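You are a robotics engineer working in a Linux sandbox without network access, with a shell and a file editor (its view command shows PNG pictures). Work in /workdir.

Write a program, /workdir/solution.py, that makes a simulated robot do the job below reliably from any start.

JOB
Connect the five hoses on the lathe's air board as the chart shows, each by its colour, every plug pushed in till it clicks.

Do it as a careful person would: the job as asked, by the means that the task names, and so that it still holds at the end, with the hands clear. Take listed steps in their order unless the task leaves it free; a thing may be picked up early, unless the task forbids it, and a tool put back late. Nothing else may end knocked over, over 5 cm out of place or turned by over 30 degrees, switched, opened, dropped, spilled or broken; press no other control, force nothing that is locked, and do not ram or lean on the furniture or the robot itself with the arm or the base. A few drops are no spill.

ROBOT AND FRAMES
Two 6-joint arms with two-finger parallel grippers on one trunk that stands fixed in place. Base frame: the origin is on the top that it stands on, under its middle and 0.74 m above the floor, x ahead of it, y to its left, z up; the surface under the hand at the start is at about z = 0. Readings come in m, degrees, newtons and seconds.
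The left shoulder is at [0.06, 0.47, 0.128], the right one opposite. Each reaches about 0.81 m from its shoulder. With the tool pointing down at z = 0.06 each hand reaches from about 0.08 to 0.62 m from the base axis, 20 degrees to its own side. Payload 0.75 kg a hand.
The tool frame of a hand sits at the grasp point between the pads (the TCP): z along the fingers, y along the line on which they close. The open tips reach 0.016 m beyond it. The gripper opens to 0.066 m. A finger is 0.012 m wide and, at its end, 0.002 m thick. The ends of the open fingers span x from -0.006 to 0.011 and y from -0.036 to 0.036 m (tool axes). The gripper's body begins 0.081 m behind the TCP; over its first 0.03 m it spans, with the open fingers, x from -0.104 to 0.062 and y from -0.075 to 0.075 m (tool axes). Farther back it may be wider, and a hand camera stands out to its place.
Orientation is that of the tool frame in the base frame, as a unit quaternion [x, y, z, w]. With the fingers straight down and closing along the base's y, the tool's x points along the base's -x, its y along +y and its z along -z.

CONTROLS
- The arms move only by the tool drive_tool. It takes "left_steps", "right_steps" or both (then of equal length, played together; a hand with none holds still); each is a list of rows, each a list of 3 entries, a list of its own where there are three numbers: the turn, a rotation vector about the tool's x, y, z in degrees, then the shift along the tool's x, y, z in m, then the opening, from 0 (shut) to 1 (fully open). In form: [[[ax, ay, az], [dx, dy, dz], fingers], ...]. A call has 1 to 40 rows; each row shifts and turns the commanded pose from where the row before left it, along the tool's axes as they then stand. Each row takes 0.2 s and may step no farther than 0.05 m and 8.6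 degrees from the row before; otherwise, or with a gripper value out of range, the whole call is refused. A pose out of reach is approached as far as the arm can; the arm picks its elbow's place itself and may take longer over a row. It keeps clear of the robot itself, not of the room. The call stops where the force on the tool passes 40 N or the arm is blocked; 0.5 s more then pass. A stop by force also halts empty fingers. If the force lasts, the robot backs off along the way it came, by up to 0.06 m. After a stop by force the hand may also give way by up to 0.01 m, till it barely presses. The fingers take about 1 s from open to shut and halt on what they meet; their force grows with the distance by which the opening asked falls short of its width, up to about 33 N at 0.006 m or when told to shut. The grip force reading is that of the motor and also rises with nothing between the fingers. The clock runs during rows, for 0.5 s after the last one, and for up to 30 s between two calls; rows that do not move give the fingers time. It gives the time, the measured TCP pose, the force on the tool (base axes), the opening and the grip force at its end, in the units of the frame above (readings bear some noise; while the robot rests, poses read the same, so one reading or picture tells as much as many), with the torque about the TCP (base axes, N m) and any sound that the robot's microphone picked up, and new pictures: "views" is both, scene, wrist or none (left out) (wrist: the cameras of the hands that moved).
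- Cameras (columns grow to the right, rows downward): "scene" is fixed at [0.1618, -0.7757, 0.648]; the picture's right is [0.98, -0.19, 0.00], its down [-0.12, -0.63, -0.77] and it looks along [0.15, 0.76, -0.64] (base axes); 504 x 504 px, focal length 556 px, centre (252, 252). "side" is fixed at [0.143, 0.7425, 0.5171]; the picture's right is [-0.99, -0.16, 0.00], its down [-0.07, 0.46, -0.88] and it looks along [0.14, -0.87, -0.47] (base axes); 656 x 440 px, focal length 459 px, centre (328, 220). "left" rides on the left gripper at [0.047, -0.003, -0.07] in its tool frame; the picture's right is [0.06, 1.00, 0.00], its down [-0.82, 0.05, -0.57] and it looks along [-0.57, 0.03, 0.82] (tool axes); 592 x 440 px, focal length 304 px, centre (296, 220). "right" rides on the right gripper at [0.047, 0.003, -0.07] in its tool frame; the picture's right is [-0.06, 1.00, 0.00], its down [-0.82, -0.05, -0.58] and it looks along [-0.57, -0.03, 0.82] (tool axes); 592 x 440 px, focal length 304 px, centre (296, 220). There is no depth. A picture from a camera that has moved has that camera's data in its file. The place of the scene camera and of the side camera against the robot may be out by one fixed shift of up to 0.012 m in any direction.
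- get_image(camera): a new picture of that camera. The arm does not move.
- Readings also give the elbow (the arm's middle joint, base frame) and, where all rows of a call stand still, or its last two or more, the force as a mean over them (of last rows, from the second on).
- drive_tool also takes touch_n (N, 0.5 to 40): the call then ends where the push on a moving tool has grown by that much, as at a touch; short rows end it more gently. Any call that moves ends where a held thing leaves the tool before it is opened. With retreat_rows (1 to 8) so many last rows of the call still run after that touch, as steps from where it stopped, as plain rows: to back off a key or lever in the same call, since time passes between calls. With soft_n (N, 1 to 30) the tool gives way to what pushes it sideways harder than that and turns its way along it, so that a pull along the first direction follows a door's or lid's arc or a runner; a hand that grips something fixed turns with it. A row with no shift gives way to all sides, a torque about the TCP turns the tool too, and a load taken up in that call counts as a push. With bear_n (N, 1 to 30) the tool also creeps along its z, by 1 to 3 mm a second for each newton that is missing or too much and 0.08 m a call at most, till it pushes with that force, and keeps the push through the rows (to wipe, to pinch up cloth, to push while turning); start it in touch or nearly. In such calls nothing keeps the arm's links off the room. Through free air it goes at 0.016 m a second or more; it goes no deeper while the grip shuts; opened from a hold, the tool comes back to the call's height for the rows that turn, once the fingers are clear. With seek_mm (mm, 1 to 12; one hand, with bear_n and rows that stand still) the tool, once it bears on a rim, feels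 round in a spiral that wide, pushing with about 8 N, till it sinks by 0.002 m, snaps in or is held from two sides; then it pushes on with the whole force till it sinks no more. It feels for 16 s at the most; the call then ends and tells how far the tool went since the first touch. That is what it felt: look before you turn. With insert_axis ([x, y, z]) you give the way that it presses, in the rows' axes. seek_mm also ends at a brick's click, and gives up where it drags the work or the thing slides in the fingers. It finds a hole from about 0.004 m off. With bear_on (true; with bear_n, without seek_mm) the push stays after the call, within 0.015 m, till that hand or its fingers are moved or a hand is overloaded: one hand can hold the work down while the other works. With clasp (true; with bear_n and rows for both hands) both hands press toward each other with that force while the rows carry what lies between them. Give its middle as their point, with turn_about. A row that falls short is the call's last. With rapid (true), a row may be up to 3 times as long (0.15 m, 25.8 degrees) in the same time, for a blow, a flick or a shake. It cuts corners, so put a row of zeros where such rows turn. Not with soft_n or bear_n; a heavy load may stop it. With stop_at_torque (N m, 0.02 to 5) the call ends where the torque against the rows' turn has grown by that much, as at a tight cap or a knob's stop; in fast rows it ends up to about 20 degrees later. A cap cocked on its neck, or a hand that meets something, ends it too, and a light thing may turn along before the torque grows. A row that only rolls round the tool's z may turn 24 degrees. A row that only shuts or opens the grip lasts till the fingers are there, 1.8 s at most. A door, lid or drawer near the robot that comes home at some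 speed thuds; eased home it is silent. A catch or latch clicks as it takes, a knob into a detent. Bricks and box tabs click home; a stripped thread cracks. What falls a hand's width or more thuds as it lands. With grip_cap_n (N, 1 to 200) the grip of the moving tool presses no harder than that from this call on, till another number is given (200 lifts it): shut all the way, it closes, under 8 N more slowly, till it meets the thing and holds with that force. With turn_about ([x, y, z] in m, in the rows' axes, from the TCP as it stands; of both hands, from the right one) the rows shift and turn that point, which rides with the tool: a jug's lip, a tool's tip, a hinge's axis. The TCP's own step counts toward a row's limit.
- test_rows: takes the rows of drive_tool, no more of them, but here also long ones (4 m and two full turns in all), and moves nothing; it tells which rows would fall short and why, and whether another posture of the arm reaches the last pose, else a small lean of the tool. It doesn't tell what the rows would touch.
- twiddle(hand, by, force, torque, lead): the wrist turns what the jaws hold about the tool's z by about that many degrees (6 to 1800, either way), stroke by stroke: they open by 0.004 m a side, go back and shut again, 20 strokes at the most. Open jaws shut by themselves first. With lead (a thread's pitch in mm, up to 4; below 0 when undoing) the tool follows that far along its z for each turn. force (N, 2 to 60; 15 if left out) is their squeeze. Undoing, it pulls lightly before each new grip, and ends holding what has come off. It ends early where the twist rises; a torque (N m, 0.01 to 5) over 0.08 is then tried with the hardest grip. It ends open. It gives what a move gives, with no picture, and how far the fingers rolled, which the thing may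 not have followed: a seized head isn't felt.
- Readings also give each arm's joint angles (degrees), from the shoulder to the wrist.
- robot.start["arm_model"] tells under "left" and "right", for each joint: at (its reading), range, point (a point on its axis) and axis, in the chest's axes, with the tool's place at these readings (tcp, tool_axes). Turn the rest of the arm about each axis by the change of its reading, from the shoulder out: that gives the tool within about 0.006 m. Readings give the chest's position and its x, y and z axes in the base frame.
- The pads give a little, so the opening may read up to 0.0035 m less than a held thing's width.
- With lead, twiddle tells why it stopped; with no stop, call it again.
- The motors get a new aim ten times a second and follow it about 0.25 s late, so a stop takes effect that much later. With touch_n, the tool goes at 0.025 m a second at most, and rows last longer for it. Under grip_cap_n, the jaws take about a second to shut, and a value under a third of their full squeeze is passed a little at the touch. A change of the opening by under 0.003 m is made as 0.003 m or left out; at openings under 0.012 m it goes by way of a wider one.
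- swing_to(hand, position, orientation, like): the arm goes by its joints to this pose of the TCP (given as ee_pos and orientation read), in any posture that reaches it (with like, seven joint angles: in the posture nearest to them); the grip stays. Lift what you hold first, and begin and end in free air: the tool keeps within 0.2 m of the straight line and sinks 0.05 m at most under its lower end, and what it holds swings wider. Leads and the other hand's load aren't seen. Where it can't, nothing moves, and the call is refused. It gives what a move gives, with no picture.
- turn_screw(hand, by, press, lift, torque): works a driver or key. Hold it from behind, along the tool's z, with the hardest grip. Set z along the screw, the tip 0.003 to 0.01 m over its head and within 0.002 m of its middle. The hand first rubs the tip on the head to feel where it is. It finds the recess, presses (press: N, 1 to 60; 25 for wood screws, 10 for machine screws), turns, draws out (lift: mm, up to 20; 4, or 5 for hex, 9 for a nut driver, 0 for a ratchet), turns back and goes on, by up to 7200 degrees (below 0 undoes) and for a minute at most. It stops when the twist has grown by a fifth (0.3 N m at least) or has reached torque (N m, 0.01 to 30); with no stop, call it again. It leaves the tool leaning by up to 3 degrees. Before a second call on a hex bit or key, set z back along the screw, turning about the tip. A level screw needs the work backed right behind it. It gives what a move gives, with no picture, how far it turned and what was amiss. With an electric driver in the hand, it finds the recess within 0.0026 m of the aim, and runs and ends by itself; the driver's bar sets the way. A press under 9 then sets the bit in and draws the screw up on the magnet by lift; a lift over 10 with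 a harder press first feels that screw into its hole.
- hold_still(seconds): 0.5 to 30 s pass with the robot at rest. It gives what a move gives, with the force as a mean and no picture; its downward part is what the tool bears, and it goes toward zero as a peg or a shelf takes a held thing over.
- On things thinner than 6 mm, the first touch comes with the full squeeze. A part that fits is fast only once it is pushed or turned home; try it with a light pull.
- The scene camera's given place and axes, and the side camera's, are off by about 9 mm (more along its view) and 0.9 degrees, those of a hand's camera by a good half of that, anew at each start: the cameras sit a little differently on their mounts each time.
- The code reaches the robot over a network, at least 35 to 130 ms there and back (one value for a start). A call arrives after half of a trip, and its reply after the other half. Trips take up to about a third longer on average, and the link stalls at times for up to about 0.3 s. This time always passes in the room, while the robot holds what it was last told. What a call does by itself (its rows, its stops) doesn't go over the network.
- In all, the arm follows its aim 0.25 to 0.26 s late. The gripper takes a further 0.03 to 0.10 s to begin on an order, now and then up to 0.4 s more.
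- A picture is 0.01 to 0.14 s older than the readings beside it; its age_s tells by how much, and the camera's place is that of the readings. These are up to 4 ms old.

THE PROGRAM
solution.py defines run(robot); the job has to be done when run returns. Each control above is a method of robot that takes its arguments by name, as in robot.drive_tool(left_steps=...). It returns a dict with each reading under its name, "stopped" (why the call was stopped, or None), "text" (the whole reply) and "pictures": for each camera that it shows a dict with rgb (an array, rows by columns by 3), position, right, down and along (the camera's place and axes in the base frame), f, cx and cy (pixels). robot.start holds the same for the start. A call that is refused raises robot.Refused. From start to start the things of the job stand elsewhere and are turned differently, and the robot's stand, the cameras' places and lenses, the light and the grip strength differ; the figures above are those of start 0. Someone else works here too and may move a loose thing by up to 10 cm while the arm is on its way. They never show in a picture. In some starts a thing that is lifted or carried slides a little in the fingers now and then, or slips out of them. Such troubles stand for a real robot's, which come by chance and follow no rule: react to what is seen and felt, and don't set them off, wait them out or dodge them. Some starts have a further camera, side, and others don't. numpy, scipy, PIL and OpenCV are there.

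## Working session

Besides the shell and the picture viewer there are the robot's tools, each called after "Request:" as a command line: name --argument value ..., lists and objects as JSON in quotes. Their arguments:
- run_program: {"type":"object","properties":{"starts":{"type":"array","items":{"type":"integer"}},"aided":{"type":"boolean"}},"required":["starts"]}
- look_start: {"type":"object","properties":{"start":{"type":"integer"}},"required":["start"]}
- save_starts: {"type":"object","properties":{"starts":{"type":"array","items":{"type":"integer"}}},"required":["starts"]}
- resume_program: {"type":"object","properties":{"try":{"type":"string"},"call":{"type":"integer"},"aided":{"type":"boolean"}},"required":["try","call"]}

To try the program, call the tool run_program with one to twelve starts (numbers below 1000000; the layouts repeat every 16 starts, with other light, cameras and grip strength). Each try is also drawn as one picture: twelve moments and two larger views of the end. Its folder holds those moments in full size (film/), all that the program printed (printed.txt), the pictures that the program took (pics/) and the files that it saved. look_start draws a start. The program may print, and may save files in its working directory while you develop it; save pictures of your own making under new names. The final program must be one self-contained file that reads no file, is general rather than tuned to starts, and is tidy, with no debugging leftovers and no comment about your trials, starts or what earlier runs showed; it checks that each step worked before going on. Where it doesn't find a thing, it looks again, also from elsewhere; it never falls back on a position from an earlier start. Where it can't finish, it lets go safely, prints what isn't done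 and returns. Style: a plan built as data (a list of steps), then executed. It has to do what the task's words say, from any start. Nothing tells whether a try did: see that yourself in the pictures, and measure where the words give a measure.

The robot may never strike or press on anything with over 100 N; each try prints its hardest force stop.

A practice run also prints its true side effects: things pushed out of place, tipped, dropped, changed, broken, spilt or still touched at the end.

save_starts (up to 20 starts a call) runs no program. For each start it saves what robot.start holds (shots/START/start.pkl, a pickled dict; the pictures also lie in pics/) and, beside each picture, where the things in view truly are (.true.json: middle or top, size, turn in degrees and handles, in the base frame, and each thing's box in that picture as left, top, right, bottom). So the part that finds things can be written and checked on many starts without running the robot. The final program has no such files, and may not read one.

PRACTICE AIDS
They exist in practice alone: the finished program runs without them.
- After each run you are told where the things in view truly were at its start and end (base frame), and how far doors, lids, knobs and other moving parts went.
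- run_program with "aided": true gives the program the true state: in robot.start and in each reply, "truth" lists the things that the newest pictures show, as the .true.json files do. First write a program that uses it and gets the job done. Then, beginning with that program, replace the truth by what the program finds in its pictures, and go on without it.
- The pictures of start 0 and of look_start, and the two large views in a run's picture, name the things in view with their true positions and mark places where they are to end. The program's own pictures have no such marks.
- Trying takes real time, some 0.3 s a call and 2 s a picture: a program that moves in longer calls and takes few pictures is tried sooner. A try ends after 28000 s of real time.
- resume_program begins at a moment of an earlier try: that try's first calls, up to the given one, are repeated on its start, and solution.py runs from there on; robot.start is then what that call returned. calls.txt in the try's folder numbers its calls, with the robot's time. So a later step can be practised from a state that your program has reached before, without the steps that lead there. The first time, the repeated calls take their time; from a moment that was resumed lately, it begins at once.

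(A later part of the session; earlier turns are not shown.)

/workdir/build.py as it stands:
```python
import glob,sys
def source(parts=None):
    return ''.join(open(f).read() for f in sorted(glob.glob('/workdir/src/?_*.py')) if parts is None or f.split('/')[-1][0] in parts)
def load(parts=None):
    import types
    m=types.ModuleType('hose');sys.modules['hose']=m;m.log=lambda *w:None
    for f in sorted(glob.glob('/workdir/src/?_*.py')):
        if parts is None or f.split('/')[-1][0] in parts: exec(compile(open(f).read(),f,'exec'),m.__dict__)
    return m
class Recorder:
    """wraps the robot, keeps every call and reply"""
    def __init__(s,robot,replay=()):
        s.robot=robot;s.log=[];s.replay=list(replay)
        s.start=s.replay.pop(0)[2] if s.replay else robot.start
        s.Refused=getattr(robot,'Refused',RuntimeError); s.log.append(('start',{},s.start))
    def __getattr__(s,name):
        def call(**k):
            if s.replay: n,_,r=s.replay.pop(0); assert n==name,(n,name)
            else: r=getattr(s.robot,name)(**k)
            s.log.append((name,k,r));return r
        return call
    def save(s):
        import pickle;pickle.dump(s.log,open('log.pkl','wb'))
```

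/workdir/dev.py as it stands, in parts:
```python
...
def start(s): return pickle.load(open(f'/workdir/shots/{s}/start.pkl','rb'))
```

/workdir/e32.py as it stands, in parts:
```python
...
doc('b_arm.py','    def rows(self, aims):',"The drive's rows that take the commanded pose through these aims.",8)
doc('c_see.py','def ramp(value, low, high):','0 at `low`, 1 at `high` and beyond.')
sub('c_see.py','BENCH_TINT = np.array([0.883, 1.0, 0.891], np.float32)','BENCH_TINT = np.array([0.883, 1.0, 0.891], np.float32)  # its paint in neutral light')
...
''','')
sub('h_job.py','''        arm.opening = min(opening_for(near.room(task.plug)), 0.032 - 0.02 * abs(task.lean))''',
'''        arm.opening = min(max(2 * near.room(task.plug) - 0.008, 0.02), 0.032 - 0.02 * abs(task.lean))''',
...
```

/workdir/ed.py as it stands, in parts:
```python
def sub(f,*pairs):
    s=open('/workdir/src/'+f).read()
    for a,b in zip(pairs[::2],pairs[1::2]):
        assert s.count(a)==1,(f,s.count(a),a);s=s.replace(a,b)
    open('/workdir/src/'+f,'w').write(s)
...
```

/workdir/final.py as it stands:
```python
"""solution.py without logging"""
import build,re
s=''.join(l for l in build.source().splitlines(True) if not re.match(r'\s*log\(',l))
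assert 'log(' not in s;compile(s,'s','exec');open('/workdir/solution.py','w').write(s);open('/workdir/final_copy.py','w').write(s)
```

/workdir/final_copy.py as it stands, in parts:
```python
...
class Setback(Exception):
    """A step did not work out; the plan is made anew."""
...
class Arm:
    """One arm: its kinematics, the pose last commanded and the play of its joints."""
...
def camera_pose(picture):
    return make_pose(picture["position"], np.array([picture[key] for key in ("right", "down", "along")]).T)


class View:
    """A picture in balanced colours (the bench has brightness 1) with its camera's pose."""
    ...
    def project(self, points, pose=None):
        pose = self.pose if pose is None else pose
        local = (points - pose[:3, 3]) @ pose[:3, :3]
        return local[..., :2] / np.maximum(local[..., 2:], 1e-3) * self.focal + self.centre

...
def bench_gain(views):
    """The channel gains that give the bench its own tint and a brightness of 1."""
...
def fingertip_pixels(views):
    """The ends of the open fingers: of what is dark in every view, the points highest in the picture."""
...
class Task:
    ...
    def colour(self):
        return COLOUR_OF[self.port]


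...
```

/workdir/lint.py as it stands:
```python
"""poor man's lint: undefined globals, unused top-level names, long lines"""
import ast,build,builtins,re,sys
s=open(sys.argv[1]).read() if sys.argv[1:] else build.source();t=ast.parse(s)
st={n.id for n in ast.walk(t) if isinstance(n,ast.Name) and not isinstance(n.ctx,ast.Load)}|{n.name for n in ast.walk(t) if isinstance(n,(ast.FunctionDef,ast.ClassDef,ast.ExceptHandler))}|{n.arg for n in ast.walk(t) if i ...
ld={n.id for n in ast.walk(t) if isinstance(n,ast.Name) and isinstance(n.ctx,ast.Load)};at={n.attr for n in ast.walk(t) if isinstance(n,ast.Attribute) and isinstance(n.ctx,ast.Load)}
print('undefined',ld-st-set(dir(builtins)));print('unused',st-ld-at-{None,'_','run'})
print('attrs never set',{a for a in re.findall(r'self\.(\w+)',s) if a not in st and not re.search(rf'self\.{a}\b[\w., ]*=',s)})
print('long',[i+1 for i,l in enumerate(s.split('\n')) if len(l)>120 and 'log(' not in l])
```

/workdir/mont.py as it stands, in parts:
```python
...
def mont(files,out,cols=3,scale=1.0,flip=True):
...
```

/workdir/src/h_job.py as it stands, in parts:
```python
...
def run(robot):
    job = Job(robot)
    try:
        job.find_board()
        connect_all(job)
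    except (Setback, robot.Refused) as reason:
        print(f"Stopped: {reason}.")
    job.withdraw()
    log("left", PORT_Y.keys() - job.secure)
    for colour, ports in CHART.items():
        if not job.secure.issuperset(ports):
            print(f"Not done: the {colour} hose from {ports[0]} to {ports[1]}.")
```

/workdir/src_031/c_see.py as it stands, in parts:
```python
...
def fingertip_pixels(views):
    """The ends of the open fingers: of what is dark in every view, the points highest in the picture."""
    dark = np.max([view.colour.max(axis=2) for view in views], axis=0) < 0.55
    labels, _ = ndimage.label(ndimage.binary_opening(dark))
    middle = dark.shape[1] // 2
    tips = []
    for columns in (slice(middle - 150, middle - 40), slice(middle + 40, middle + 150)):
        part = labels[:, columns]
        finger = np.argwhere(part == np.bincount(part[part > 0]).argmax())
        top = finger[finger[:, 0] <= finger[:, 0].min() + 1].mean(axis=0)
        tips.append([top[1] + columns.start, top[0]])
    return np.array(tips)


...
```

Request:
run_program --starts '[1601,3203,4804,6406,8007,9608,11210,12811,14412,16002,17609,19214]' --aided false

```text
start 1601: the program ran to its end; ended at 663 s after 439 calls; force stops 0; side effects: none; picture: runs/031_start1601/film.png
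truly, at the start (base frame, m): blue hose middle [0.194, 0.101, 0.004]; blue hose plug middle [0.213, 0.271, 0.007], turned -125.0 degrees; blue hose plug middle [0.167, -0.068, 0.007], turned -126.0 degrees; yellow hose middle [0.233, 0.165, 0.006]; yellow hose plug middle [0.285, 0.328, 0.007], turned -131.0 degrees; yellow hose plug middle [0.157, 0.013, 0.008], turned 61.0 degrees; white hose middle [0.35, -0.12, 0.012]; white hose plug middle [0.392, 0.041, 0.008], turned 175.0 degrees; white hose plug middle [0.254, -0.256, 0.008], turned -43.0 degrees; red hose middle [0.308, -0.189, 0.004]; red hose plug middle [0.31, -0.018, 0.007], turned -130.0 degrees; red hose plug middle [0.306, -0.36, 0.007], turned -120.0 degrees; green hose middle [0.343, -0.307, 0.005]; green hose plug middle [0.351, -0.137, 0.007], turned 177.0 degrees; green hose plug middle [0.329, -0.478, 0.007], turned -6.0 degrees; hose chart middle [0.644, -0.06, 0.193], turned -90.0 degrees
truly, at the end (base frame, m): blue hose middle [0.334, 0.156, 0.035]; blue hose plug middle [0.419, 0.075, 0.046], turned -99.0 degrees; blue hose plug middle [0.419, 0.23, 0.046], turned -53.0 degrees; yellow hose middle [0.33, 0.092, 0.038]; yellow hose plug middle [0.419, 0.025, 0.046], turned 86.0 degrees; yellow hose plug middle [0.419, 0.15, 0.046], turned 49.0 degrees; white hose middle [0.327, -0.058, 0.038]; white hose plug middle [0.419, -0.025, 0.046], turned 91.0 degrees; white hose plug middle [0.419, -0.095, 0.046], turned 91.0 degrees; red hose middle [0.331, -0.215, 0.043]; red hose plug middle [0.42, -0.28, 0.046], turned -90.0 degrees; red hose plug middle [0.419, -0.145, 0.046], turned -90.0 degrees; green hose middle [0.334, -0.27, 0.038]; green hose plug middle [0.419, -0.35, 0.046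], turned 95.0 degrees; green hose plug middle [0.42, -0.195, 0.046], turned -90.0 degrees; black filter knob middle [0.1, 0.71, 0.159], turned -90.0 degrees

start 3203: the program ran to its end; ended at 670 s after 437 calls; force stops 0; side effects: none; picture: runs/031_start3203/film.png
truly, at the start (base frame, m): blue hose middle [0.201, 0.141, 0.004]; blue hose plug middle [0.239, 0.307, 0.007], turned -140.0 degrees; blue hose plug middle [0.162, -0.026, 0.007], turned -127.0 degrees; yellow hose middle [0.371, 0.041, 0.004]; yellow hose plug middle [0.379, 0.212, 0.007], turned -123.0 degrees; yellow hose plug middle [0.364, -0.13, 0.007], turned -127.0 degrees; white hose middle [0.315, -0.05, 0.004]; white hose plug middle [0.327, 0.121, 0.007], turned -128.0 degrees; white hose plug middle [0.302, -0.22, 0.007], turned -126.0 degrees; red hose middle [0.227, -0.269, 0.004]; red hose plug middle [0.234, -0.099, 0.007], turned -131.0 degrees; red hose plug middle [0.219, -0.44, 0.007], turned -121.0 degrees; green hose middle [0.306, -0.319, 0.004]; green hose plug middle [0.274, -0.151, 0.007], turned -113.0 degrees; green hose plug middle [0.337, -0.488, 0.007], turned -111.0 degrees; hose chart middle [0.644, -0.06, 0.193], turned -90.0 degrees
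truly, at the end (base frame, m): blue hose middle [0.334, 0.156, 0.04]; blue hose plug middle [0.419, 0.075, 0.046], turned 84.0 degrees; blue hose plug middle [0.42, 0.23, 0.046], turned 88.0 degrees; yellow hose middle [0.332, 0.091, 0.036]; yellow hose plug middle [0.419, 0.15, 0.046], turned -92.0 degrees; yellow hose plug middle [0.42, 0.025, 0.046], turned -88.0 degrees; white hose middle [0.328, -0.056, 0.037]; white hose plug middle [0.419, -0.025, 0.046], turned 23.0 degrees; white hose plug middle [0.42, -0.095, 0.046], turned 81.0 degrees; red hose middle [0.331, -0.211, 0.038]; red hose plug middle [0.419, -0.145, 0.046], turned 91.0 degrees; red hose plug middle [0.419, -0.28, 0.046], turned 87.0 degrees; green hose middle [0.334, -0.27, 0.035]; green hose plug middle [0.419, -0.35, 0.046], turned -174.0 degrees; green hose plug middle [0.42, -0.195, 0.046], turned -85.0 degrees; run capacitor middle [0.45, -0.735, 0.044], turned -90.0 degrees

start 4804: the program ran to its end; ended at 699 s after 473 calls; force stops 1, the hardest at 40 N; side effects: none; picture: runs/031_start4804/film.png
truly, at the start (base frame, m): blue hose middle [0.354, 0.083, 0.004]; blue hose plug middle [0.339, 0.253, 0.007], turned -129.0 degrees; blue hose plug middle [0.369, -0.088, 0.007], turned -120.0 degrees; yellow hose middle [0.19, 0.034, 0.004]; yellow hose plug middle [0.194, 0.205, 0.007], turned -126.0 degrees; yellow hose plug middle [0.188, -0.137, 0.007], turned -119.0 degrees; white hose middle [0.381, -0.081, 0.004]; white hose plug middle [0.367, 0.089, 0.007], turned -118.0 degrees; white hose plug middle [0.394, -0.252, 0.007], turned -116.0 degrees; red hose middle [0.24, -0.208, 0.004]; red hose plug middle [0.274, -0.041, 0.007], turned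 -151.0 degrees; red hose plug middle [0.224, -0.378, 0.007], turned -103.0 degrees; green hose middle [0.313, -0.222, 0.004]; green hose plug middle [0.302, -0.051, 0.007], turned -119.0 degrees; green hose plug middle [0.324, -0.393, 0.007], turned -117.0 degrees; hose chart middle [0.643, -0.056, 0.193], turned -90.0 degrees
truly, at the end (base frame, m): blue hose middle [0.334, 0.156, 0.035]; blue hose plug middle [0.419, 0.23, 0.046], turned 179.0 degrees; blue hose plug middle [0.419, 0.075, 0.046], turned 73.0 degrees; yellow hose middle [0.331, 0.092, 0.038]; yellow hose plug middle [0.42, 0.025, 0.046], turned -86.0 degrees; yellow hose plug middle [0.419, 0.15, 0.046], turned -74.0 degrees; white hose middle [0.328, -0.057, 0.036]; white hose plug middle [0.42, -0.095, 0.046], turned -89.0 degrees; white hose plug middle [0.419, -0.025, 0.046], turned -87.0 degrees; red hose middle [0.331, -0.21, 0.038]; red hose plug middle [0.419, -0.145, 0.046], turned 92.0 degrees; red hose plug middle [0.419, -0.28, 0.046], turned 90.0 degrees; green hose middle [0.334, -0.269, 0.036]; green hose plug middle [0.42, -0.195, 0.046], turned 99.0 degrees; green hose plug middle [0.419, -0.35, 0.046], turned 80.0 degrees; run capacitor middle [0.45, -0.735, 0.044], turned -90.0 degrees

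start 6406: the program ran to its end; ended at 646 s after 427 calls; force stops 0; side effects: none; picture: runs/031_start6406/film.png
truly, at the start (base frame, m): blue hose middle [0.173, 0.044, 0.006]; blue hose plug middle [0.185, 0.215, 0.008], turned 175.0 degrees; blue hose plug middle [0.158, -0.126, 0.008], turned -4.0 degrees; yellow hose middle [0.3, 0.14, 0.004]; yellow hose plug middle [0.33, 0.309, 0.007], turned -131.0 degrees; yellow hose plug middle [0.271, -0.028, 0.007], turned -135.0 degrees; white hose middle [0.353, -0.06, 0.004]; white hose plug middle [0.318, 0.108, 0.007], turned -112.0 degrees; white hose plug middle [0.388, -0.227, 0.007], turned -110.0 degrees; red hose middle [0.167, -0.171, 0.004]; red hose plug middle [0.118, -0.008, 0.007], turned -125.0 degrees; red hose plug middle [0.236, -0.327, 0.007], turned -86.0 degrees; green hose middle [0.177, -0.161, 0.007]; green hose plug middle [0.204, 0.008, 0.007], turned 170.0 degrees; green hose plug middle [0.139, -0.327, 0.007], turned -13.0 degrees; hose chart middle [0.641, -0.05, 0.193], turned -89.0 degrees
truly, at the end (base frame, m): blue hose middle [0.334, 0.156, 0.038]; blue hose plug middle [0.419, 0.23, 0.046], turned 106.0 degrees; blue hose plug middle [0.419, 0.075, 0.046], turned 79.0 degrees; yellow hose middle [0.331, 0.092, 0.035]; yellow hose plug middle [0.419, 0.15, 0.046], turned -137.0 degrees; yellow hose plug middle [0.419, 0.025, 0.046], turned -47.0 degrees; white hose middle [0.328, -0.057, 0.036]; white hose plug middle [0.419, -0.095, 0.046], turned -93.0 degrees; white hose plug middle [0.419, -0.025, 0.046], turned -89.0 degrees; red hose middle [0.332, -0.209, 0.035]; red hose plug middle [0.419, -0.28, 0.046], turned 156.0 degrees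; red hose plug middle [0.42, -0.145, 0.046], turned -68.0 degrees; green hose middle [0.334, -0.27, 0.038]; green hose plug middle [0.42, -0.35, 0.046], turned -131.0 degrees; green hose plug middle [0.419, -0.195, 0.046], turned -87.0 degrees; black filter knob middle [0.1, 0.71, 0.159], turned -90.0 degrees

start 8007: the program ran to its end; ended at 669 s after 440 calls; force stops 0; side effects: none; picture: runs/031_start8007/film.png
truly, at the start (base frame, m): blue hose middle [0.373, 0.241, 0.007]; blue hose plug middle [0.317, 0.402, 0.007], turned 24.0 degrees; blue hose plug middle [0.41, 0.074, 0.007], turned -175.0 degrees; yellow hose middle [0.339, 0.225, 0.004]; yellow hose plug middle [0.401, 0.384, 0.007], turned -153.0 degrees; yellow hose plug middle [0.281, 0.064, 0.007], turned -138.0 degrees; white hose middle [0.33, -0.175, 0.004]; white hose plug middle [0.31, -0.005, 0.007], turned -117.0 degrees; white hose plug middle [0.349, -0.345, 0.007], turned -115.0 degrees; red hose middle [0.364, -0.276, 0.004]; red hose plug middle [0.371, -0.105, 0.007], turned -131.0 degrees; red hose plug middle [0.358, -0.447, 0.007], turned -121.0 degrees; green hose middle [0.285, -0.268, 0.004]; green hose plug middle [0.303, -0.098, 0.007], turned -130.0 degrees; green hose plug middle [0.267, -0.438, 0.007], turned -128.0 degrees; hose chart middle [0.641, -0.071, 0.193], turned -89.0 degrees
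truly, at the end (base frame, m): blue hose middle [0.334, 0.154, 0.037]; blue hose plug middle [0.419, 0.23, 0.046], turned -90.0 degrees; blue hose plug middle [0.419, 0.075, 0.046], turned -90.0 degrees; yellow hose middle [0.331, 0.092, 0.039]; yellow hose plug middle [0.419, 0.15, 0.046], turned 117.0 degrees; yellow hose plug middle [0.42, 0.025, 0.046], turned -108.0 degrees; white hose middle [0.328, -0.057, 0.035]; white hose plug middle [0.419, -0.025, 0.046], turned 138.0 degrees; white hose plug middle [0.42, -0.095, 0.046], turned -43.0 degrees; red hose middle [0.332, -0.21, 0.036]; red hose plug middle [0.419, -0.145, 0.046], turned -94.0 degrees; red hose plug middle [0.419, -0.28, 0.046], turned -84.0 degrees; green hose middle [0.333, -0.27, 0.039]; green hose plug middle [0.419, -0.195, 0.046], turned 90.0 degrees; green hose plug middle [0.419, -0.35, 0.046], turned 89.0 degrees; teal bowl guard middle [0.1, 0.71, 0.108], turned -90.0 degrees

start 9608: the program ran to its end; ended at 690 s after 453 calls; force stops 0; side effects: none; picture: runs/031_start9608/film.png
truly, at the start (base frame, m): blue hose middle [0.209, 0.19, 0.004]; blue hose plug middle [0.19, 0.36, 0.007], turned -121.0 degrees; blue hose plug middle [0.227, 0.02, 0.007], turned -108.0 degrees; yellow hose middle [0.34, 0.162, 0.004]; yellow hose plug middle [0.39, 0.325, 0.007], turned -137.0 degrees; yellow hose plug middle [0.29, -0.002, 0.007], turned -141.0 degrees; white hose middle [0.329, -0.074, 0.004]; white hose plug middle [0.347, 0.095, 0.007], turned 175.0 degrees; white hose plug middle [0.294, -0.241, 0.009], turned -13.0 degrees; red hose middle [0.23, -0.225, 0.004]; red hose plug middle [0.207, -0.055, 0.007], turned -121.0 degrees; red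 hose plug middle [0.252, -0.394, 0.007], turned -111.0 degrees; green hose middle [0.365, -0.285, 0.005]; green hose plug middle [0.29, -0.132, 0.008], turned 138.0 degrees; green hose plug middle [0.424, -0.445, 0.007], turned -34.0 degrees; hose chart middle [0.644, -0.06, 0.193], turned -90.0 degrees
truly, at the end (base frame, m): blue hose middle [0.334, 0.156, 0.04]; blue hose plug middle [0.419, 0.075, 0.046], turned 74.0 degrees; blue hose plug middle [0.42, 0.23, 0.046], turned 79.0 degrees; yellow hose middle [0.332, 0.091, 0.036]; yellow hose plug middle [0.419, 0.15, 0.046], turned -93.0 degrees; yellow hose plug middle [0.42, 0.025, 0.046], turned -89.0 degrees; white hose middle [0.327, -0.058, 0.04]; white hose plug middle [0.42, -0.025, 0.046], turned 89.0 degrees; white hose plug middle [0.419, -0.095, 0.046], turned 91.0 degrees; red hose middle [0.331, -0.211, 0.038]; red hose plug middle [0.419, -0.28, 0.046], turned -131.0 degrees; red hose plug middle [0.419, -0.145, 0.046], turned -88.0 degrees; green hose middle [0.334, -0.27, 0.036]; green hose plug middle [0.42, -0.35, 0.046], turned -95.0 degrees; green hose plug middle [0.419, -0.195, 0.046], turned -83.0 degrees; run capacitor middle [0.45, -0.735, 0.044], turned -90.0 degrees

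start 11210: the program ran to its end; ended at 677 s after 462 calls; force stops 0; side effects: none; picture: runs/031_start11210/film.png
truly, at the start (base frame, m): blue hose middle [0.132, 0.081, 0.004]; blue hose plug middle [0.153, 0.25, 0.007], turned -134.0 degrees; blue hose plug middle [0.11, -0.089, 0.007], turned -121.0 degrees; yellow hose middle [0.197, 0.072, 0.005]; yellow hose plug middle [0.204, 0.243, 0.007], turned -3.0 degrees; yellow hose plug middle [0.198, -0.099, 0.008], turned 171.0 degrees; white hose middle [0.397, -0.098, 0.004]; white hose plug middle [0.4, 0.073, 0.007], turned -125.0 degrees; white hose plug middle [0.394, -0.269, 0.007], turned -123.0 degrees; red hose middle [0.168, -0.165, 0.004]; red hose plug middle [0.217, -0.001, 0.008], turned -23.0 degrees; red hose plug middle [0.123, -0.33, 0.007], turned 165.0 degrees; green hose middle [0.244, -0.259, 0.004]; green hose plug middle [0.3, -0.098, 0.007], turned -143.0 degrees; green hose plug middle [0.188, -0.421, 0.007], turned -141.0 degrees; hose chart middle [0.644, -0.06, 0.193], turned -90.0 degrees
truly, at the end (base frame, m): blue hose middle [0.334, 0.156, 0.039]; blue hose plug middle [0.42, 0.23, 0.046], turned -97.0 degrees; blue hose plug middle [0.419, 0.075, 0.046], turned -101.0 degrees; yellow hose middle [0.331, 0.091, 0.035]; yellow hose plug middle [0.419, 0.15, 0.046], turned -94.0 degrees; yellow hose plug middle [0.419, 0.025, 0.046], turned -87.0 degrees; white hose middle [0.328, -0.057, 0.036]; white hose plug middle [0.419, -0.025, 0.046], turned 112.0 degrees; white hose plug middle [0.42, -0.095, 0.046], turned 89.0 degrees; red hose middle [0.332, -0.21, 0.036]; red hose plug middle [0.42, -0.28, 0.046], turned 92.0 degrees; red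 hose plug middle [0.419, -0.145, 0.046], turned 88.0 degrees; green hose middle [0.334, -0.27, 0.039]; green hose plug middle [0.419, -0.35, 0.046], turned 110.0 degrees; green hose plug middle [0.42, -0.195, 0.046], turned -87.0 degrees; teal bowl guard middle [0.1, 0.71, 0.108], turned -90.0 degrees

start 12811: the program ran to its end; ended at 711 s after 463 calls; force stops 0; side effects: none; picture: runs/031_start12811/film.png
truly, at the start (base frame, m): blue hose middle [0.204, 0.034, 0.004]; blue hose plug middle [0.251, 0.198, 0.007], turned -143.0 degrees; blue hose plug middle [0.156, -0.13, 0.007], turned -130.0 degrees; yellow hose middle [0.287, 0.156, 0.004]; yellow hose plug middle [0.269, 0.326, 0.007], turned -115.0 degrees; yellow hose plug middle [0.306, -0.014, 0.007], turned -119.0 degrees; white hose middle [0.347, -0.052, 0.004]; white hose plug middle [0.369, 0.118, 0.007], turned -131.0 degrees; white hose plug middle [0.326, -0.222, 0.007], turned -129.0 degrees; red hose middle [0.216, -0.246, 0.004]; red hose plug middle [0.251, -0.078, 0.007], turned -140.0 degrees; red hose plug middle [0.182, -0.413, 0.007], turned -130.0 degrees; green hose middle [0.384, -0.319, 0.004]; green hose plug middle [0.369, -0.149, 0.007], turned -119.0 degrees; green hose plug middle [0.398, -0.49, 0.007], turned -117.0 degrees; hose chart middle [0.644, -0.067, 0.193], turned -89.0 degrees
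truly, at the end (base frame, m): blue hose middle [0.334, 0.156, 0.04]; blue hose plug middle [0.419, 0.075, 0.047], turned -71.0 degrees; blue hose plug middle [0.419, 0.23, 0.046], turned -86.0 degrees; yellow hose middle [0.331, 0.092, 0.037]; yellow hose plug middle [0.419, 0.025, 0.046], turned -73.0 degrees; yellow hose plug middle [0.419, 0.15, 0.046], turned -74.0 degrees; white hose middle [0.328, -0.057, 0.037]; white hose plug middle [0.42, -0.025, 0.046], turned 3.0 degrees; white hose plug middle [0.42, -0.095, 0.046], turned -53.0 degrees; red hose middle [0.331, -0.21, 0.039]; red hose plug middle [0.419, -0.28, 0.046], turned 116.0 degrees; red hose plug middle [0.419, -0.145, 0.046], turned -152.0 degrees; green hose middle [0.334, -0.27, 0.036]; green hose plug middle [0.42, -0.195, 0.046], turned 92.0 degrees; green hose plug middle [0.419, -0.35, 0.046], turned 76.0 degrees; teal bowl guard middle [0.1, 0.71, 0.108], turned -90.0 degrees

start 14412: the program ran to its end; ended at 648 s after 433 calls; force stops 0; side effects: none; picture: runs/031_start14412/film.png
truly, at the start (base frame, m): blue hose middle [0.379, 0.171, 0.007]; blue hose plug middle [0.333, 0.336, 0.007], turned 21.0 degrees; blue hose plug middle [0.402, 0.002, 0.008], turned -180.0 degrees; yellow hose middle [0.348, 0.211, 0.004]; yellow hose plug middle [0.402, 0.374, 0.007], turned -138.0 degrees; yellow hose plug middle [0.292, 0.05, 0.007], turned -146.0 degrees; white hose middle [0.373, -0.081, 0.004]; white hose plug middle [0.36, 0.09, 0.007], turned -119.0 degrees; white hose plug middle [0.386, -0.252, 0.007], turned -117.0 degrees; red hose middle [0.218, -0.259, 0.004]; red hose plug middle [0.213, -0.088, 0.007], turned -128.0 degrees; red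 hose plug middle [0.221, -0.43, 0.007], turned -118.0 degrees; green hose middle [0.267, -0.195, 0.004]; green hose plug middle [0.254, -0.024, 0.007], turned -120.0 degrees; green hose plug middle [0.279, -0.365, 0.007], turned -117.0 degrees; hose chart middle [0.644, -0.06, 0.193], turned -90.0 degrees
truly, at the end (base frame, m): blue hose middle [0.335, 0.154, 0.037]; blue hose plug middle [0.419, 0.23, 0.046], turned -91.0 degrees; blue hose plug middle [0.42, 0.075, 0.046], turned -90.0 degrees; yellow hose middle [0.33, 0.092, 0.039]; yellow hose plug middle [0.419, 0.025, 0.046], turned -65.0 degrees; yellow hose plug middle [0.419, 0.15, 0.046], turned -42.0 degrees; white hose middle [0.328, -0.057, 0.037]; white hose plug middle [0.419, -0.095, 0.046], turned -90.0 degrees; white hose plug middle [0.419, -0.025, 0.046], turned -90.0 degrees; red hose middle [0.331, -0.21, 0.038]; red hose plug middle [0.419, -0.28, 0.046], turned -96.0 degrees; red hose plug middle [0.419, -0.145, 0.046], turned -87.0 degrees; green hose middle [0.334, -0.27, 0.036]; green hose plug middle [0.419, -0.195, 0.046], turned 93.0 degrees; green hose plug middle [0.419, -0.35, 0.046], turned 75.0 degrees; black filter knob middle [0.1, 0.71, 0.159], turned -90.0 degrees

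start 16002: the program ran to its end; ended at 672 s after 436 calls; force stops 0; side effects: none; picture: runs/031_start16002/film.png
truly, at the start (base frame, m): blue hose middle [0.063, 0.131, 0.004]; blue hose plug middle [0.045, 0.301, 0.007], turned -121.0 degrees; blue hose plug middle [0.081, -0.039, 0.007], turned -108.0 degrees; yellow hose middle [0.239, 0.151, 0.004]; yellow hose plug middle [0.228, 0.321, 0.007], turned -116.0 degrees; yellow hose plug middle [0.251, -0.02, 0.007], turned -120.0 degrees; white hose middle [0.272, -0.077, 0.004]; white hose plug middle [0.289, 0.093, 0.007], turned -134.0 degrees; white hose plug middle [0.254, -0.247, 0.007], turned -132.0 degrees; red hose middle [0.198, -0.186, 0.004]; red hose plug middle [0.201, -0.016, 0.007], turned -132.0 degrees; red hose plug middle [0.203, -0.357, 0.007], turned -161.0 degrees; green hose middle [0.204, -0.279, 0.007]; green hose plug middle [0.245, -0.114, 0.008], turned 68.0 degrees; green hose plug middle [0.185, -0.449, 0.007], turned -116.0 degrees; g clamp middle [0.55, 0.4, 0.013], turned -105.0 degrees
truly, at the end (base frame, m): blue hose middle [0.233, 0.156, 0.038]; blue hose plug middle [0.319, 0.23, 0.046], turned -96.0 degrees; blue hose plug middle [0.319, 0.075, 0.046], turned -86.0 degrees; yellow hose middle [0.232, 0.092, 0.035]; yellow hose plug middle [0.32, 0.15, 0.046], turned -109.0 degrees; yellow hose plug middle [0.32, 0.025, 0.046], turned -83.0 degrees; white hose middle [0.227, -0.057, 0.039]; white hose plug middle [0.319, -0.096, 0.046], turned -88.0 degrees; white hose plug middle [0.319, -0.025, 0.046], turned -92.0 degrees; red hose middle [0.232, -0.21, 0.035]; red hose plug middle [0.319, -0.28, 0.046], turned -117.0 degrees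; red hose plug middle [0.319, -0.145, 0.046], turned -73.0 degrees; green hose middle [0.233, -0.275, 0.043]; green hose plug middle [0.319, -0.35, 0.046], turned -88.0 degrees; green hose plug middle [0.319, -0.195, 0.046], turned -92.0 degrees; g clamp middle [0.55, 0.4, 0.013], turned -105.0 degrees

start 17609: the program crashed; ended at 5 s after 3 calls; force stops 0; side effects: none; picture: runs/031_start17609/film.png
truly, at the start (base frame, m): blue hose middle [0.22, 0.229, 0.004]; blue hose plug middle [0.267, 0.393, 0.007], turned -143.0 degrees; blue hose plug middle [0.173, 0.064, 0.007], turned -130.0 degrees; yellow hose middle [0.306, 0.183, 0.004]; yellow hose plug middle [0.367, 0.343, 0.007], turned -143.0 degrees; yellow hose plug middle [0.244, 0.024, 0.007], turned -142.0 degrees; white hose middle [0.312, -0.072, 0.005]; white hose plug middle [0.354, 0.093, 0.008], turned -4.0 degrees; white hose plug middle [0.278, -0.24, 0.008], turned 160.0 degrees; red hose middle [0.19, -0.271, 0.004]; red hose plug middle [0.195, -0.1, 0.007], turned -130.0 degrees; red hose plug middle [0.185, -0.442, 0.007], turned -120.0 degrees; green hose middle [0.248, -0.223, 0.004]; green hose plug middle [0.256, -0.052, 0.007], turned -131.0 degrees; green hose plug middle [0.241, -0.394, 0.007], turned -123.0 degrees; hose chart middle [0.594, -0.06, 0.193], turned -90.0 degrees
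truly, at the end (base frame, m): blue hose middle [0.22, 0.229, 0.004]; blue hose plug middle [0.267, 0.393, 0.007], turned -143.0 degrees; blue hose plug middle [0.173, 0.064, 0.007], turned -130.0 degrees; yellow hose middle [0.306, 0.183, 0.004]; yellow hose plug middle [0.367, 0.343, 0.007], turned -143.0 degrees; yellow hose plug middle [0.244, 0.024, 0.007], turned -142.0 degrees; white hose middle [0.312, -0.072, 0.005]; white hose plug middle [0.354, 0.093, 0.008], turned -4.0 degrees; white hose plug middle [0.278, -0.24, 0.008], turned 160.0 degrees; red hose middle [0.19, -0.271, 0.004]; red hose plug middle [0.195, -0.1, 0.007], turned -130.0 degrees; red hose plug middle [0.185, -0.442, 0.007], turned -120.0 degrees; green hose middle [0.248, -0.223, 0.004]; green hose plug middle [0.256, -0.052, 0.007], turned -131.0 degrees; green hose plug middle [0.241, -0.394, 0.007], turned -123.0 degrees
Traceback (most recent call last):
  File "solution.py", line 1550, in run
    job.find_board()
    ~~~~~~~~~~~~~~^^
  File "solution.py", line 1112, in find_board
    self.calibration.take_fingertips(arm, views)
    ~~~~~~~~~~~~~~~~~~~~~~~~~~~~~~~~^^^^^^^^^^^^
  File "solution.py", line 660, in take_fingertips
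    self.update(lambda state: views[0].project(tips, self.mount(arm, state)), fingertip_pixels(views), [1, 1])
                                                                              ~~~~~~~~~~~~~~~~^^^^^^^
  File "solution.py", line 399, in fingertip_pixels
    finger = np.argwhere(part == np.bincount(part[part > 0]).argmax())
                                 ~~~~~~~~~~~~~~~~~~~~~~~~~~~~~~~~~~^^
ValueError: attempt to get argmax of an empty sequence

start 19214: the program ran to its end; ended at 705 s after 447 calls; force stops 0; side effects: none; picture: runs/031_start19214/film.png
truly, at the start (base frame, m): blue hose middle [0.127, 0.06, 0.004]; blue hose plug middle [0.069, 0.221, 0.007], turned -107.0 degrees; blue hose plug middle [0.184, -0.101, 0.007], turned -95.0 degrees; yellow hose middle [0.397, 0.142, 0.005]; yellow hose plug middle [0.407, 0.312, 0.007], turned 174.0 degrees; yellow hose plug middle [0.396, -0.029, 0.007], turned 2.0 degrees; white hose middle [0.376, -0.039, 0.004]; white hose plug middle [0.364, 0.131, 0.007], turned -125.0 degrees; white hose plug middle [0.391, -0.209, 0.007], turned -74.0 degrees; red hose middle [0.243, -0.274, 0.004]; red hose plug middle [0.242, -0.103, 0.007], turned -129.0 degrees; red hose plug middle [0.244, -0.445, 0.007], turned -119.0 degrees; green hose middle [0.375, -0.279, 0.01]; green hose plug middle [0.42, -0.115, 0.008], turned -14.0 degrees; green hose plug middle [0.335, -0.445, 0.007], turned 166.0 degrees; g clamp middle [0.65, 0.4, 0.013], turned -105.0 degrees
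truly, at the end (base frame, m): blue hose middle [0.334, 0.156, 0.039]; blue hose plug middle [0.419, 0.23, 0.046], turned -103.0 degrees; blue hose plug middle [0.42, 0.075, 0.046], turned -164.0 degrees; yellow hose middle [0.331, 0.092, 0.036]; yellow hose plug middle [0.42, 0.15, 0.046], turned 110.0 degrees; yellow hose plug middle [0.419, 0.025, 0.046], turned 65.0 degrees; white hose middle [0.329, -0.056, 0.036]; white hose plug middle [0.42, -0.095, 0.046], turned -89.0 degrees; white hose plug middle [0.42, -0.025, 0.046], turned -90.0 degrees; red hose middle [0.331, -0.21, 0.041]; red hose plug middle [0.419, -0.28, 0.046], turned -92.0 degrees; red hose plug middle [0.42, -0.145, 0.046], turned -98.0 degrees; green hose middle [0.334, -0.272, 0.038]; green hose plug middle [0.419, -0.195, 0.046], turned -90.0 degrees; green hose plug middle [0.419, -0.35, 0.046], turned -90.0 degrees; run capacitor middle [0.45, -0.735, 0.044], turned -90.0 degrees
```

```bash
cd /workdir; ls runs/031_start17609/pics; cat runs/031_start17609/calls.txt | cut -c1-200; grep -H . runs/031_*/printed.txt | grep -v 17609 | cut -c1-200; python3 - <<'E'
import cv2,glob,mont
fs=sorted(f for f in glob.glob('/workdir/runs/031_start17609/pics/*.png') if 'left' in f or 'right' in f)
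ims=[]
for f in fs:
    im=cv2.imread(f)[::-1,::-1].copy();cv2.putText(im,f.split('/')[-1],(4,20),0,.7,(255,0,255),2);ims.append(cv2.resize(im,None,fx=.65,fy=.65,interpolation=cv2.INTER_AREA))
mont.mont(ims,'/workdir/v/t.png',4,1.0)
E
```

```text
000_left.json
000_left.png
000_right.json
000_right.png
000_scene.json
000_scene.png
000_side.json
000_side.png
001_left.json
001_left.png
001_right.json
001_right.png
002_left.json
002_left.png
002_right.json
002_right.png
003_left.json
003_left.png
003_right.json
003_right.png
1 2.0 s drive_tool
2 3.4 s drive_tool
3 4.8 s drive_tool
```

View /workdir/v/t.png

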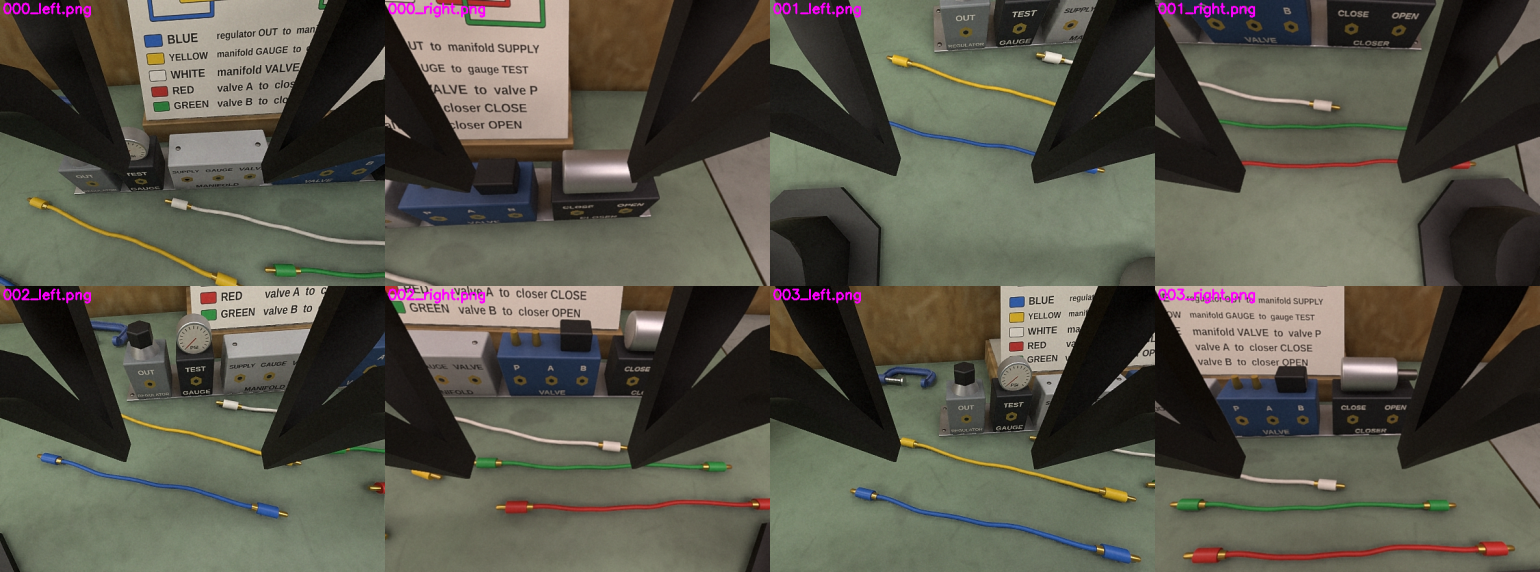

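```bash
cd /workdir && cat runs/031_start17609/pics/001_left.json | head -c 700; cat > t_tip.py <<'E'
import json,cv2,numpy as np,build,sys
H=build.load()
def pic(f):
    j=json.load(open(f+'.json'));j['rgb']=cv2.imread(f+'.png')[...,::-1].copy();return j
if __name__=='__main__':
  for side in('left','right'):
    P=[pic(f'runs/031_start17609/pics/00{i}_{side}') for i in (1,2,3)]
    g=H.bench_gain([H.View(p,H.camera_pose(p)) for p in P]);print(side,1/g)
    V=[H.View(p,H.camera_pose(p),g) for p in P]
    m=np.max([v.colour.max(axis=2) for v in V],axis=0);print(np.percentile(m,[1,10,30,50,90]),(m<.55).mean())
    try: print(H.fingertip_pixels(V))
    except Exception as e: print(e)
E
echo; python3 t_tip.py
```

```text
{"position": [0.1548, 0.233, 0.3043], "right": [-0.0553, 0.9982, 0.0232], "down": [0.9825, 0.0503, 0.1796], "along": [0.1781, 0.0327, -0.9835], "f": 303.9, "cx": 296.0, "cy": 220.0, "age_s": 0.119}
left [128.25206 123.47453 115.69726]
[0.16930179 0.21918355 0.97084625 1.06322092 1.32063506] 0.2599316646191646
[[180.52941176 158.64705882]
 [400.7        169.7       ]]
right [121.446365 108.27208  102.3414  ]
[0.14352807 0.22496391 0.93130074 1.07757676 1.61575441] 0.23894732800982801
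attempt to get argmax of an empty sequence
```

```bash
cd /workdir && export OMP_NUM_THREADS=1 OPENBLAS_NUM_THREADS=1; cat > t_tip2.py <<'E'
import pickle,glob,numpy as np,build,json,re
from t_tip import pic,H
from scipy.spatial.transform import Rotation
np.set_printoptions(precision=1,suppress=True,linewidth=200)
for d in sorted(glob.glob('runs/02[789]_*')+glob.glob('runs/03*')):
    o=d[5:].ljust(15)
    for side in('left','right'):
        P=[pic(f'{d}/pics/00{i}_{side}') for i in (1,2,3)]
        g=H.bench_gain([H.View(p,H.camera_pose(p)) for p in P])
        V=[H.View(p,H.camera_pose(p),g) for p in P]
        try: t=H.fingertip_pixels(V).ravel().round().astype(int)
        except Exception as e: t='-'
        o+=f' {side[0]} f{P[0]["f"]:.0f} {P[0]["rgb"].shape[:2]} {t} cast {g[1]/g[0]:.2f},{g[1]/g[2]:.2f} {1/g[1]:.0f}'
    print(o)
E
python3 t_tip2.py; python3 - <<'E'
import pickle,glob,numpy as np,build
H=build.load();np.set_printoptions(precision=1,suppress=True,linewidth=200)
M=[]
for f in sorted(glob.glob('shots/*/start.pkl')):
    S=pickle.load(open(f,'rb'))
    for s in('left','right'):
        a=H.Arm(s,S);p=S['pictures'][s];m=np.linalg.inv(a.pose)@H.camera_pose(p)
        tips=np.array([[H.FINGERTIP_EDGE,k*(a.gap/2+.001),H.FINGERTIP] for k in(-1,1)])
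        M.append(np.r_[m[:3,3]*1000,H.View(p,m).project(tips).ravel()])
M=np.array(M);print(M[::2].min(0),M[::2].max(0),M[1::2].min(0),M[1::2].max(0),sep='\n')
E
```

```text
027_start10     l f304 (440, 592) [175 162 391 176] cast 1.06,0.90 143 r f304 (440, 592) [193 180 404 168] cast 1.04,0.90 154
027_start11     l f304 (440, 592) [169 148 416 163] cast 1.03,0.94 134 r f304 (440, 592) [196 160 435 147] cast 0.98,0.97 132
027_start12     l f304 (440, 592) [215 154 427 169] cast 1.00,0.98 153 r f304 (440, 592) [188 172 404 161] cast 0.96,1.00 145
027_start8      l f304 (440, 592) [208 170 413 183] cast 1.03,0.92 124 r f304 (440, 592) [188 169 398 156] cast 1.05,0.92 122
028_start101    l f304 (440, 592) [167 167 415 182] cast 1.01,0.98 139 r f304 (440, 592) [176 173 396 162] cast 0.99,1.02 122
028_start105    l f304 (440, 592) [199 147 406 160] cast 1.07,0.94 112 r f304 (440, 592) [202 183 407 170] cast 0.99,0.99 112
028_start109    l f304 (440, 592) [161 143 419 157] cast 1.14,0.87 108 r f304 (440, 592) [183 186 405 175] cast 1.01,0.94 107
028_start110    l f304 (440, 592) [174 162 402 175] cast 1.03,0.94 135 r f304 (440, 592) [188 157 421 144] cast 1.04,0.93 134
028_start111    l f304 (440, 592) [188 138 406 151] cast 1.02,0.93 121 r f304 (440, 592) [184 146 413 136] cast 1.02,0.93 125
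028_start96     l f304 (440, 592) [203 162 414 172] cast 1.05,1.00 150 r f304 (440, 592) [174 171 396 158] cast 1.03,0.99 148
028_start98     l f304 (440, 592) [167 154 422 168] cast 1.00,1.01 126 r f304 (440, 592) [182 162 433 150] cast 1.04,0.99 117
029_start16     l f304 (440, 592) [191 167 412 179] cast 1.01,0.98 139 r f304 (440, 592) [180 171 401 159] cast 1.01,0.97 143
029_start17     l f304 (440, 592) [204 153 409 164] cast 1.05,0.95 132 r f304 (440, 592) [186 178 421 164] cast 0.93,1.00 143
029_start18     l f304 (440, 592) [194 173 406 183] cast 1.08,0.91 105 r f304 (440, 592) [186 170 398 159] cast 1.08,0.94 115
029_start19     l f304 (440, 592) [185 133 434 147] cast 0.95,1.06 146 r f304 (440, 592) [160 169 383 155] cast 1.00,1.03 143
029_start21     l f304 (440, 592) [190 151 403 164] cast 1.04,0.96 123 r f304 (440, 592) [191 187 402 174] cast 1.04,0.97 128
029_start22     l f304 (440, 592) [178 145 411 160] cast 1.02,0.96 141 r f304 (440, 592) [170 160 396 147] cast 0.99,0.98 128
029_start23     l f304 (440, 592) [196 159 413 171] cast 0.99,0.97 126 r f304 (440, 592) [191 178 407 166] cast 1.02,0.97 113
029_start25     l f304 (440, 592) [187 146 423 159] cast 1.02,0.97 116 r f304 (440, 592) [166 169 401 157] cast 1.07,0.95 123
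030_start24     l f304 (440, 592) [185 156 388 168] cast 1.04,1.01 178 r f304 (440, 592) [181 173 393 165] cast 1.00,1.03 146
030_start26     l f304 (440, 592) [192 160 405 173] cast 1.00,0.98 132 r f304 (440, 592) [182 182 402 169] cast 0.98,0.98 123
030_start27     l f304 (440, 592) [194 152 428 162] cast 1.05,0.96 102 r f304 (440, 592) [202 188 415 176] cast 1.01,1.00 140
030_start28     l f304 (440, 592) [177 165 387 175] cast 1.00,1.02 122 r f304 (440, 592) [174 156 394 143] cast 1.03,1.01 113
030_start29     l f304 (440, 592) [164 159 406 171] cast 1.06,0.96 109 r f304 (440, 592) [199 165 419 151] cast 1.03,1.00 127
030_start30     l f304 (440, 592) [191 163 400 175] cast 1.07,0.92 116 r f304 (440, 592) [206 181 415 169] cast 1.02,0.94 121
031_start11210  l f304 (440, 592) [193 177 411 189] cast 1.08,0.91 148 r f304 (440, 592) [168 167 390 157] cast 1.15,0.87 123
031_start12811  l f304 (440, 592) [177 165 400 176] cast 1.05,0.94 134 r f304 (440, 592) [178 151 424 137] cast 1.07,0.93 119
031_start14412  l f304 (440, 592) [208 149 418 162] cast 1.02,0.96 123 r f304 (440, 592) [181 171 417 157] cast 0.93,1.02 116
031_start16002  l f304 (440, 592) [165 134 413 150] cast 1.01,0.92 123 r f304 (440, 592) [191 179 405 167] cast 1.00,0.94 112
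031_start1601   l f304 (440, 592) [185 146 397 159] cast 1.01,0.94 131 r f304 (440, 592) [171 169 387 158] cast 1.10,0.94 131
031_start17609  l f304 (440, 592) [181 159 401 170] cast 1.04,0.94 123 r f304 (440, 592) - cast 1.12,0.95 108
031_start19214  l f304 (440, 592) [177 167 404 181] cast 1.04,0.96 132 r f304 (440, 592) [209 160 418 147] cast 1.06,0.95 149
031_start3203   l f304 (440, 592) [176 146 406 158] cast 1.00,0.98 123 r f304 (440, 592) [168 175 407 162] cast 1.00,0.98 134
031_start4804   l f304 (440, 592) [168 159 413 171] cast 0.95,1.07 166 r f304 (440, 592) [180 163 395 150] cast 0.96,1.03 148
031_start6406   l f304 (440, 592) [184 161 418 175] cast 1.02,0.97 119 r f304 (440, 592) [196 185 406 173] cast 1.03,0.98 131
031_start8007   l f304 (440, 592) [188 152 395 164] cast 1.04,0.97 119 r f304 (440, 592) [194 165 396 154] cast 0.95,1.00 127
031_start9608   l f304 (440, 592) [176 168 405 182] cast 1.06,0.96 146 r f304 (440, 592) [171 176 406 163] cast 1.06,0.95 142
[ 46.4  -3.6 -71.1 182.1 153.2 402.7 165.9]
[ 48.1  -1.8 -70.3 188.1 159.1 408.4 170.9]
[ 46.9   2.5 -69.8 182.3 168.3 404.5 156.2]
[ 47.7   3.2 -68.9 185.2 172.2 407.6 159.9]
```

```bash
cd /workdir && export OMP_NUM_THREADS=1 OPENBLAS_NUM_THREADS=1; python3 t_tip2.py > v/before.txt; python3 - <<'E'
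from ed import *
sub('c_see.py','''    for columns in (slice(middle - 150, middle - 40), slice(middle + 40, middle + 150)):
        part = labels[:, columns]
''','''    for columns in (slice(middle // 4, middle), slice(middle, -middle // 4)):
        part = labels[:, columns]
        if not part.any():
            raise Setback("a hand camera does not show its fingers")
''')
sub('h_job.py','''    except (Setback, robot.Refused) as reason:
''','''    except Exception as reason:  # whatever it is, the hands still have to let go and withdraw
''')
E
python3 t_tip2.py > v/after.txt; diff v/before.txt v/after.txt; python3 - <<'E'
import glob,re,numpy as np
def vec(l,k=0): return np.array(list(map(float,re.findall(r'\(([^)]*)\)',l)[k].split())))
O=[];none=0;Hd=[];Al=[];Ho=[]
for f in glob.glob('/workdir/runs/02[5-9]*/o.txt')+glob.glob('/workdir/runs/030*/o.txt'):
    for l in open(f):
        w=l.split()
        if w[1]=='depth' and '030_' not in f:
            if '(' in l: O.append(np.r_[vec(l)[1:],float(re.findall(r'\[\[([\d.]+)',l)[0])])
            else: none+=1
        if w[1]=='held': Hd.append(vec(l))
        if w[1]=='align': Al.append(float(w[2]))
        if w[1]=='hover': Ho.append(float(w[2]))
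O=np.array(O);print('port offsets',len(O),'none',none,O.std(0).round(2),O.min(0),O.max(0),np.percentile(np.abs(O[:,:2]),[90,99],axis=0))
Hd=np.array(Hd);print('held',Hd.min(0),Hd.max(0),Hd.std(0));print('align',np.percentile(Al,[50,90,100]),'hover',np.percentile(Ho,[50,99,100]))
E
```

```text
31c31
< 031_start17609  l f304 (440, 592) [181 159 401 170] cast 1.04,0.94 123 r f304 (440, 592) - cast 1.12,0.95 108
---
> 031_start17609  l f304 (440, 592) [181 159 401 170] cast 1.04,0.94 123 r f304 (440, 592) [207 160 467 145] cast 1.12,0.95 108
port offsets 530 none 1 [0.27 0.6  0.09] [-0.8  -1.9   0.47] [1.2  2.3  0.94] [[0.5 1. ]
 [0.7 1.8]]
held [-4.9 -0.8  5.8] [ 4.1  0.8 20.1] [1.12763979 0.32130151 1.77987135]
align [0.0017 0.0033 0.0098] hover [0.0021   0.006652 0.023   ]
```

```bash
cd /workdir && python3 final.py && python3 lint.py solution.py; wc -l solution.py; ls
```

```text
undefined set()
unused {'__init__'}
attrs never set set()
long []
1559 solution.py
__pycache__
an_j.py
an_k.py
anj.py
ank.py
build.py
cal1.pkl
cal1.py
capture.py
colstat.py
dev.py
devrun.py
e30.py
e31.py
e32.py
ed.py
exp2.py
exp3.py
exp4.py
exp5.py
exp6.py
exp7.py
exp8.py
exp_head.py
final.py
final_copy.py
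kin.py
lint.py
mk.py
mont.py
pics
rep.py
runs
shots
show.py
solution.py
src
src_015
src_017
src_022
src_024
src_025
src_027
src_030
src_031
st.py
st2.py
st3.py
st4.py
st5.py
start0
t_bench.py
t_bias.py
t_bias2.py
t_bias3.py
t_board.py
t_cal.py
t_chart.py
t_cl.py
t_feas.py
t_hand.py
t_held.py
t_jump.py
t_open.py
t_plan.py
t_port.py
t_port2.py
t_self.py
t_self2.py
t_survey.py
t_tip.py
t_tip2.py
t_v.py
t_white.py
truthplot.py
v
viewlog.py
vl.py
x10.py
x11.py
x9.py
z.py
```

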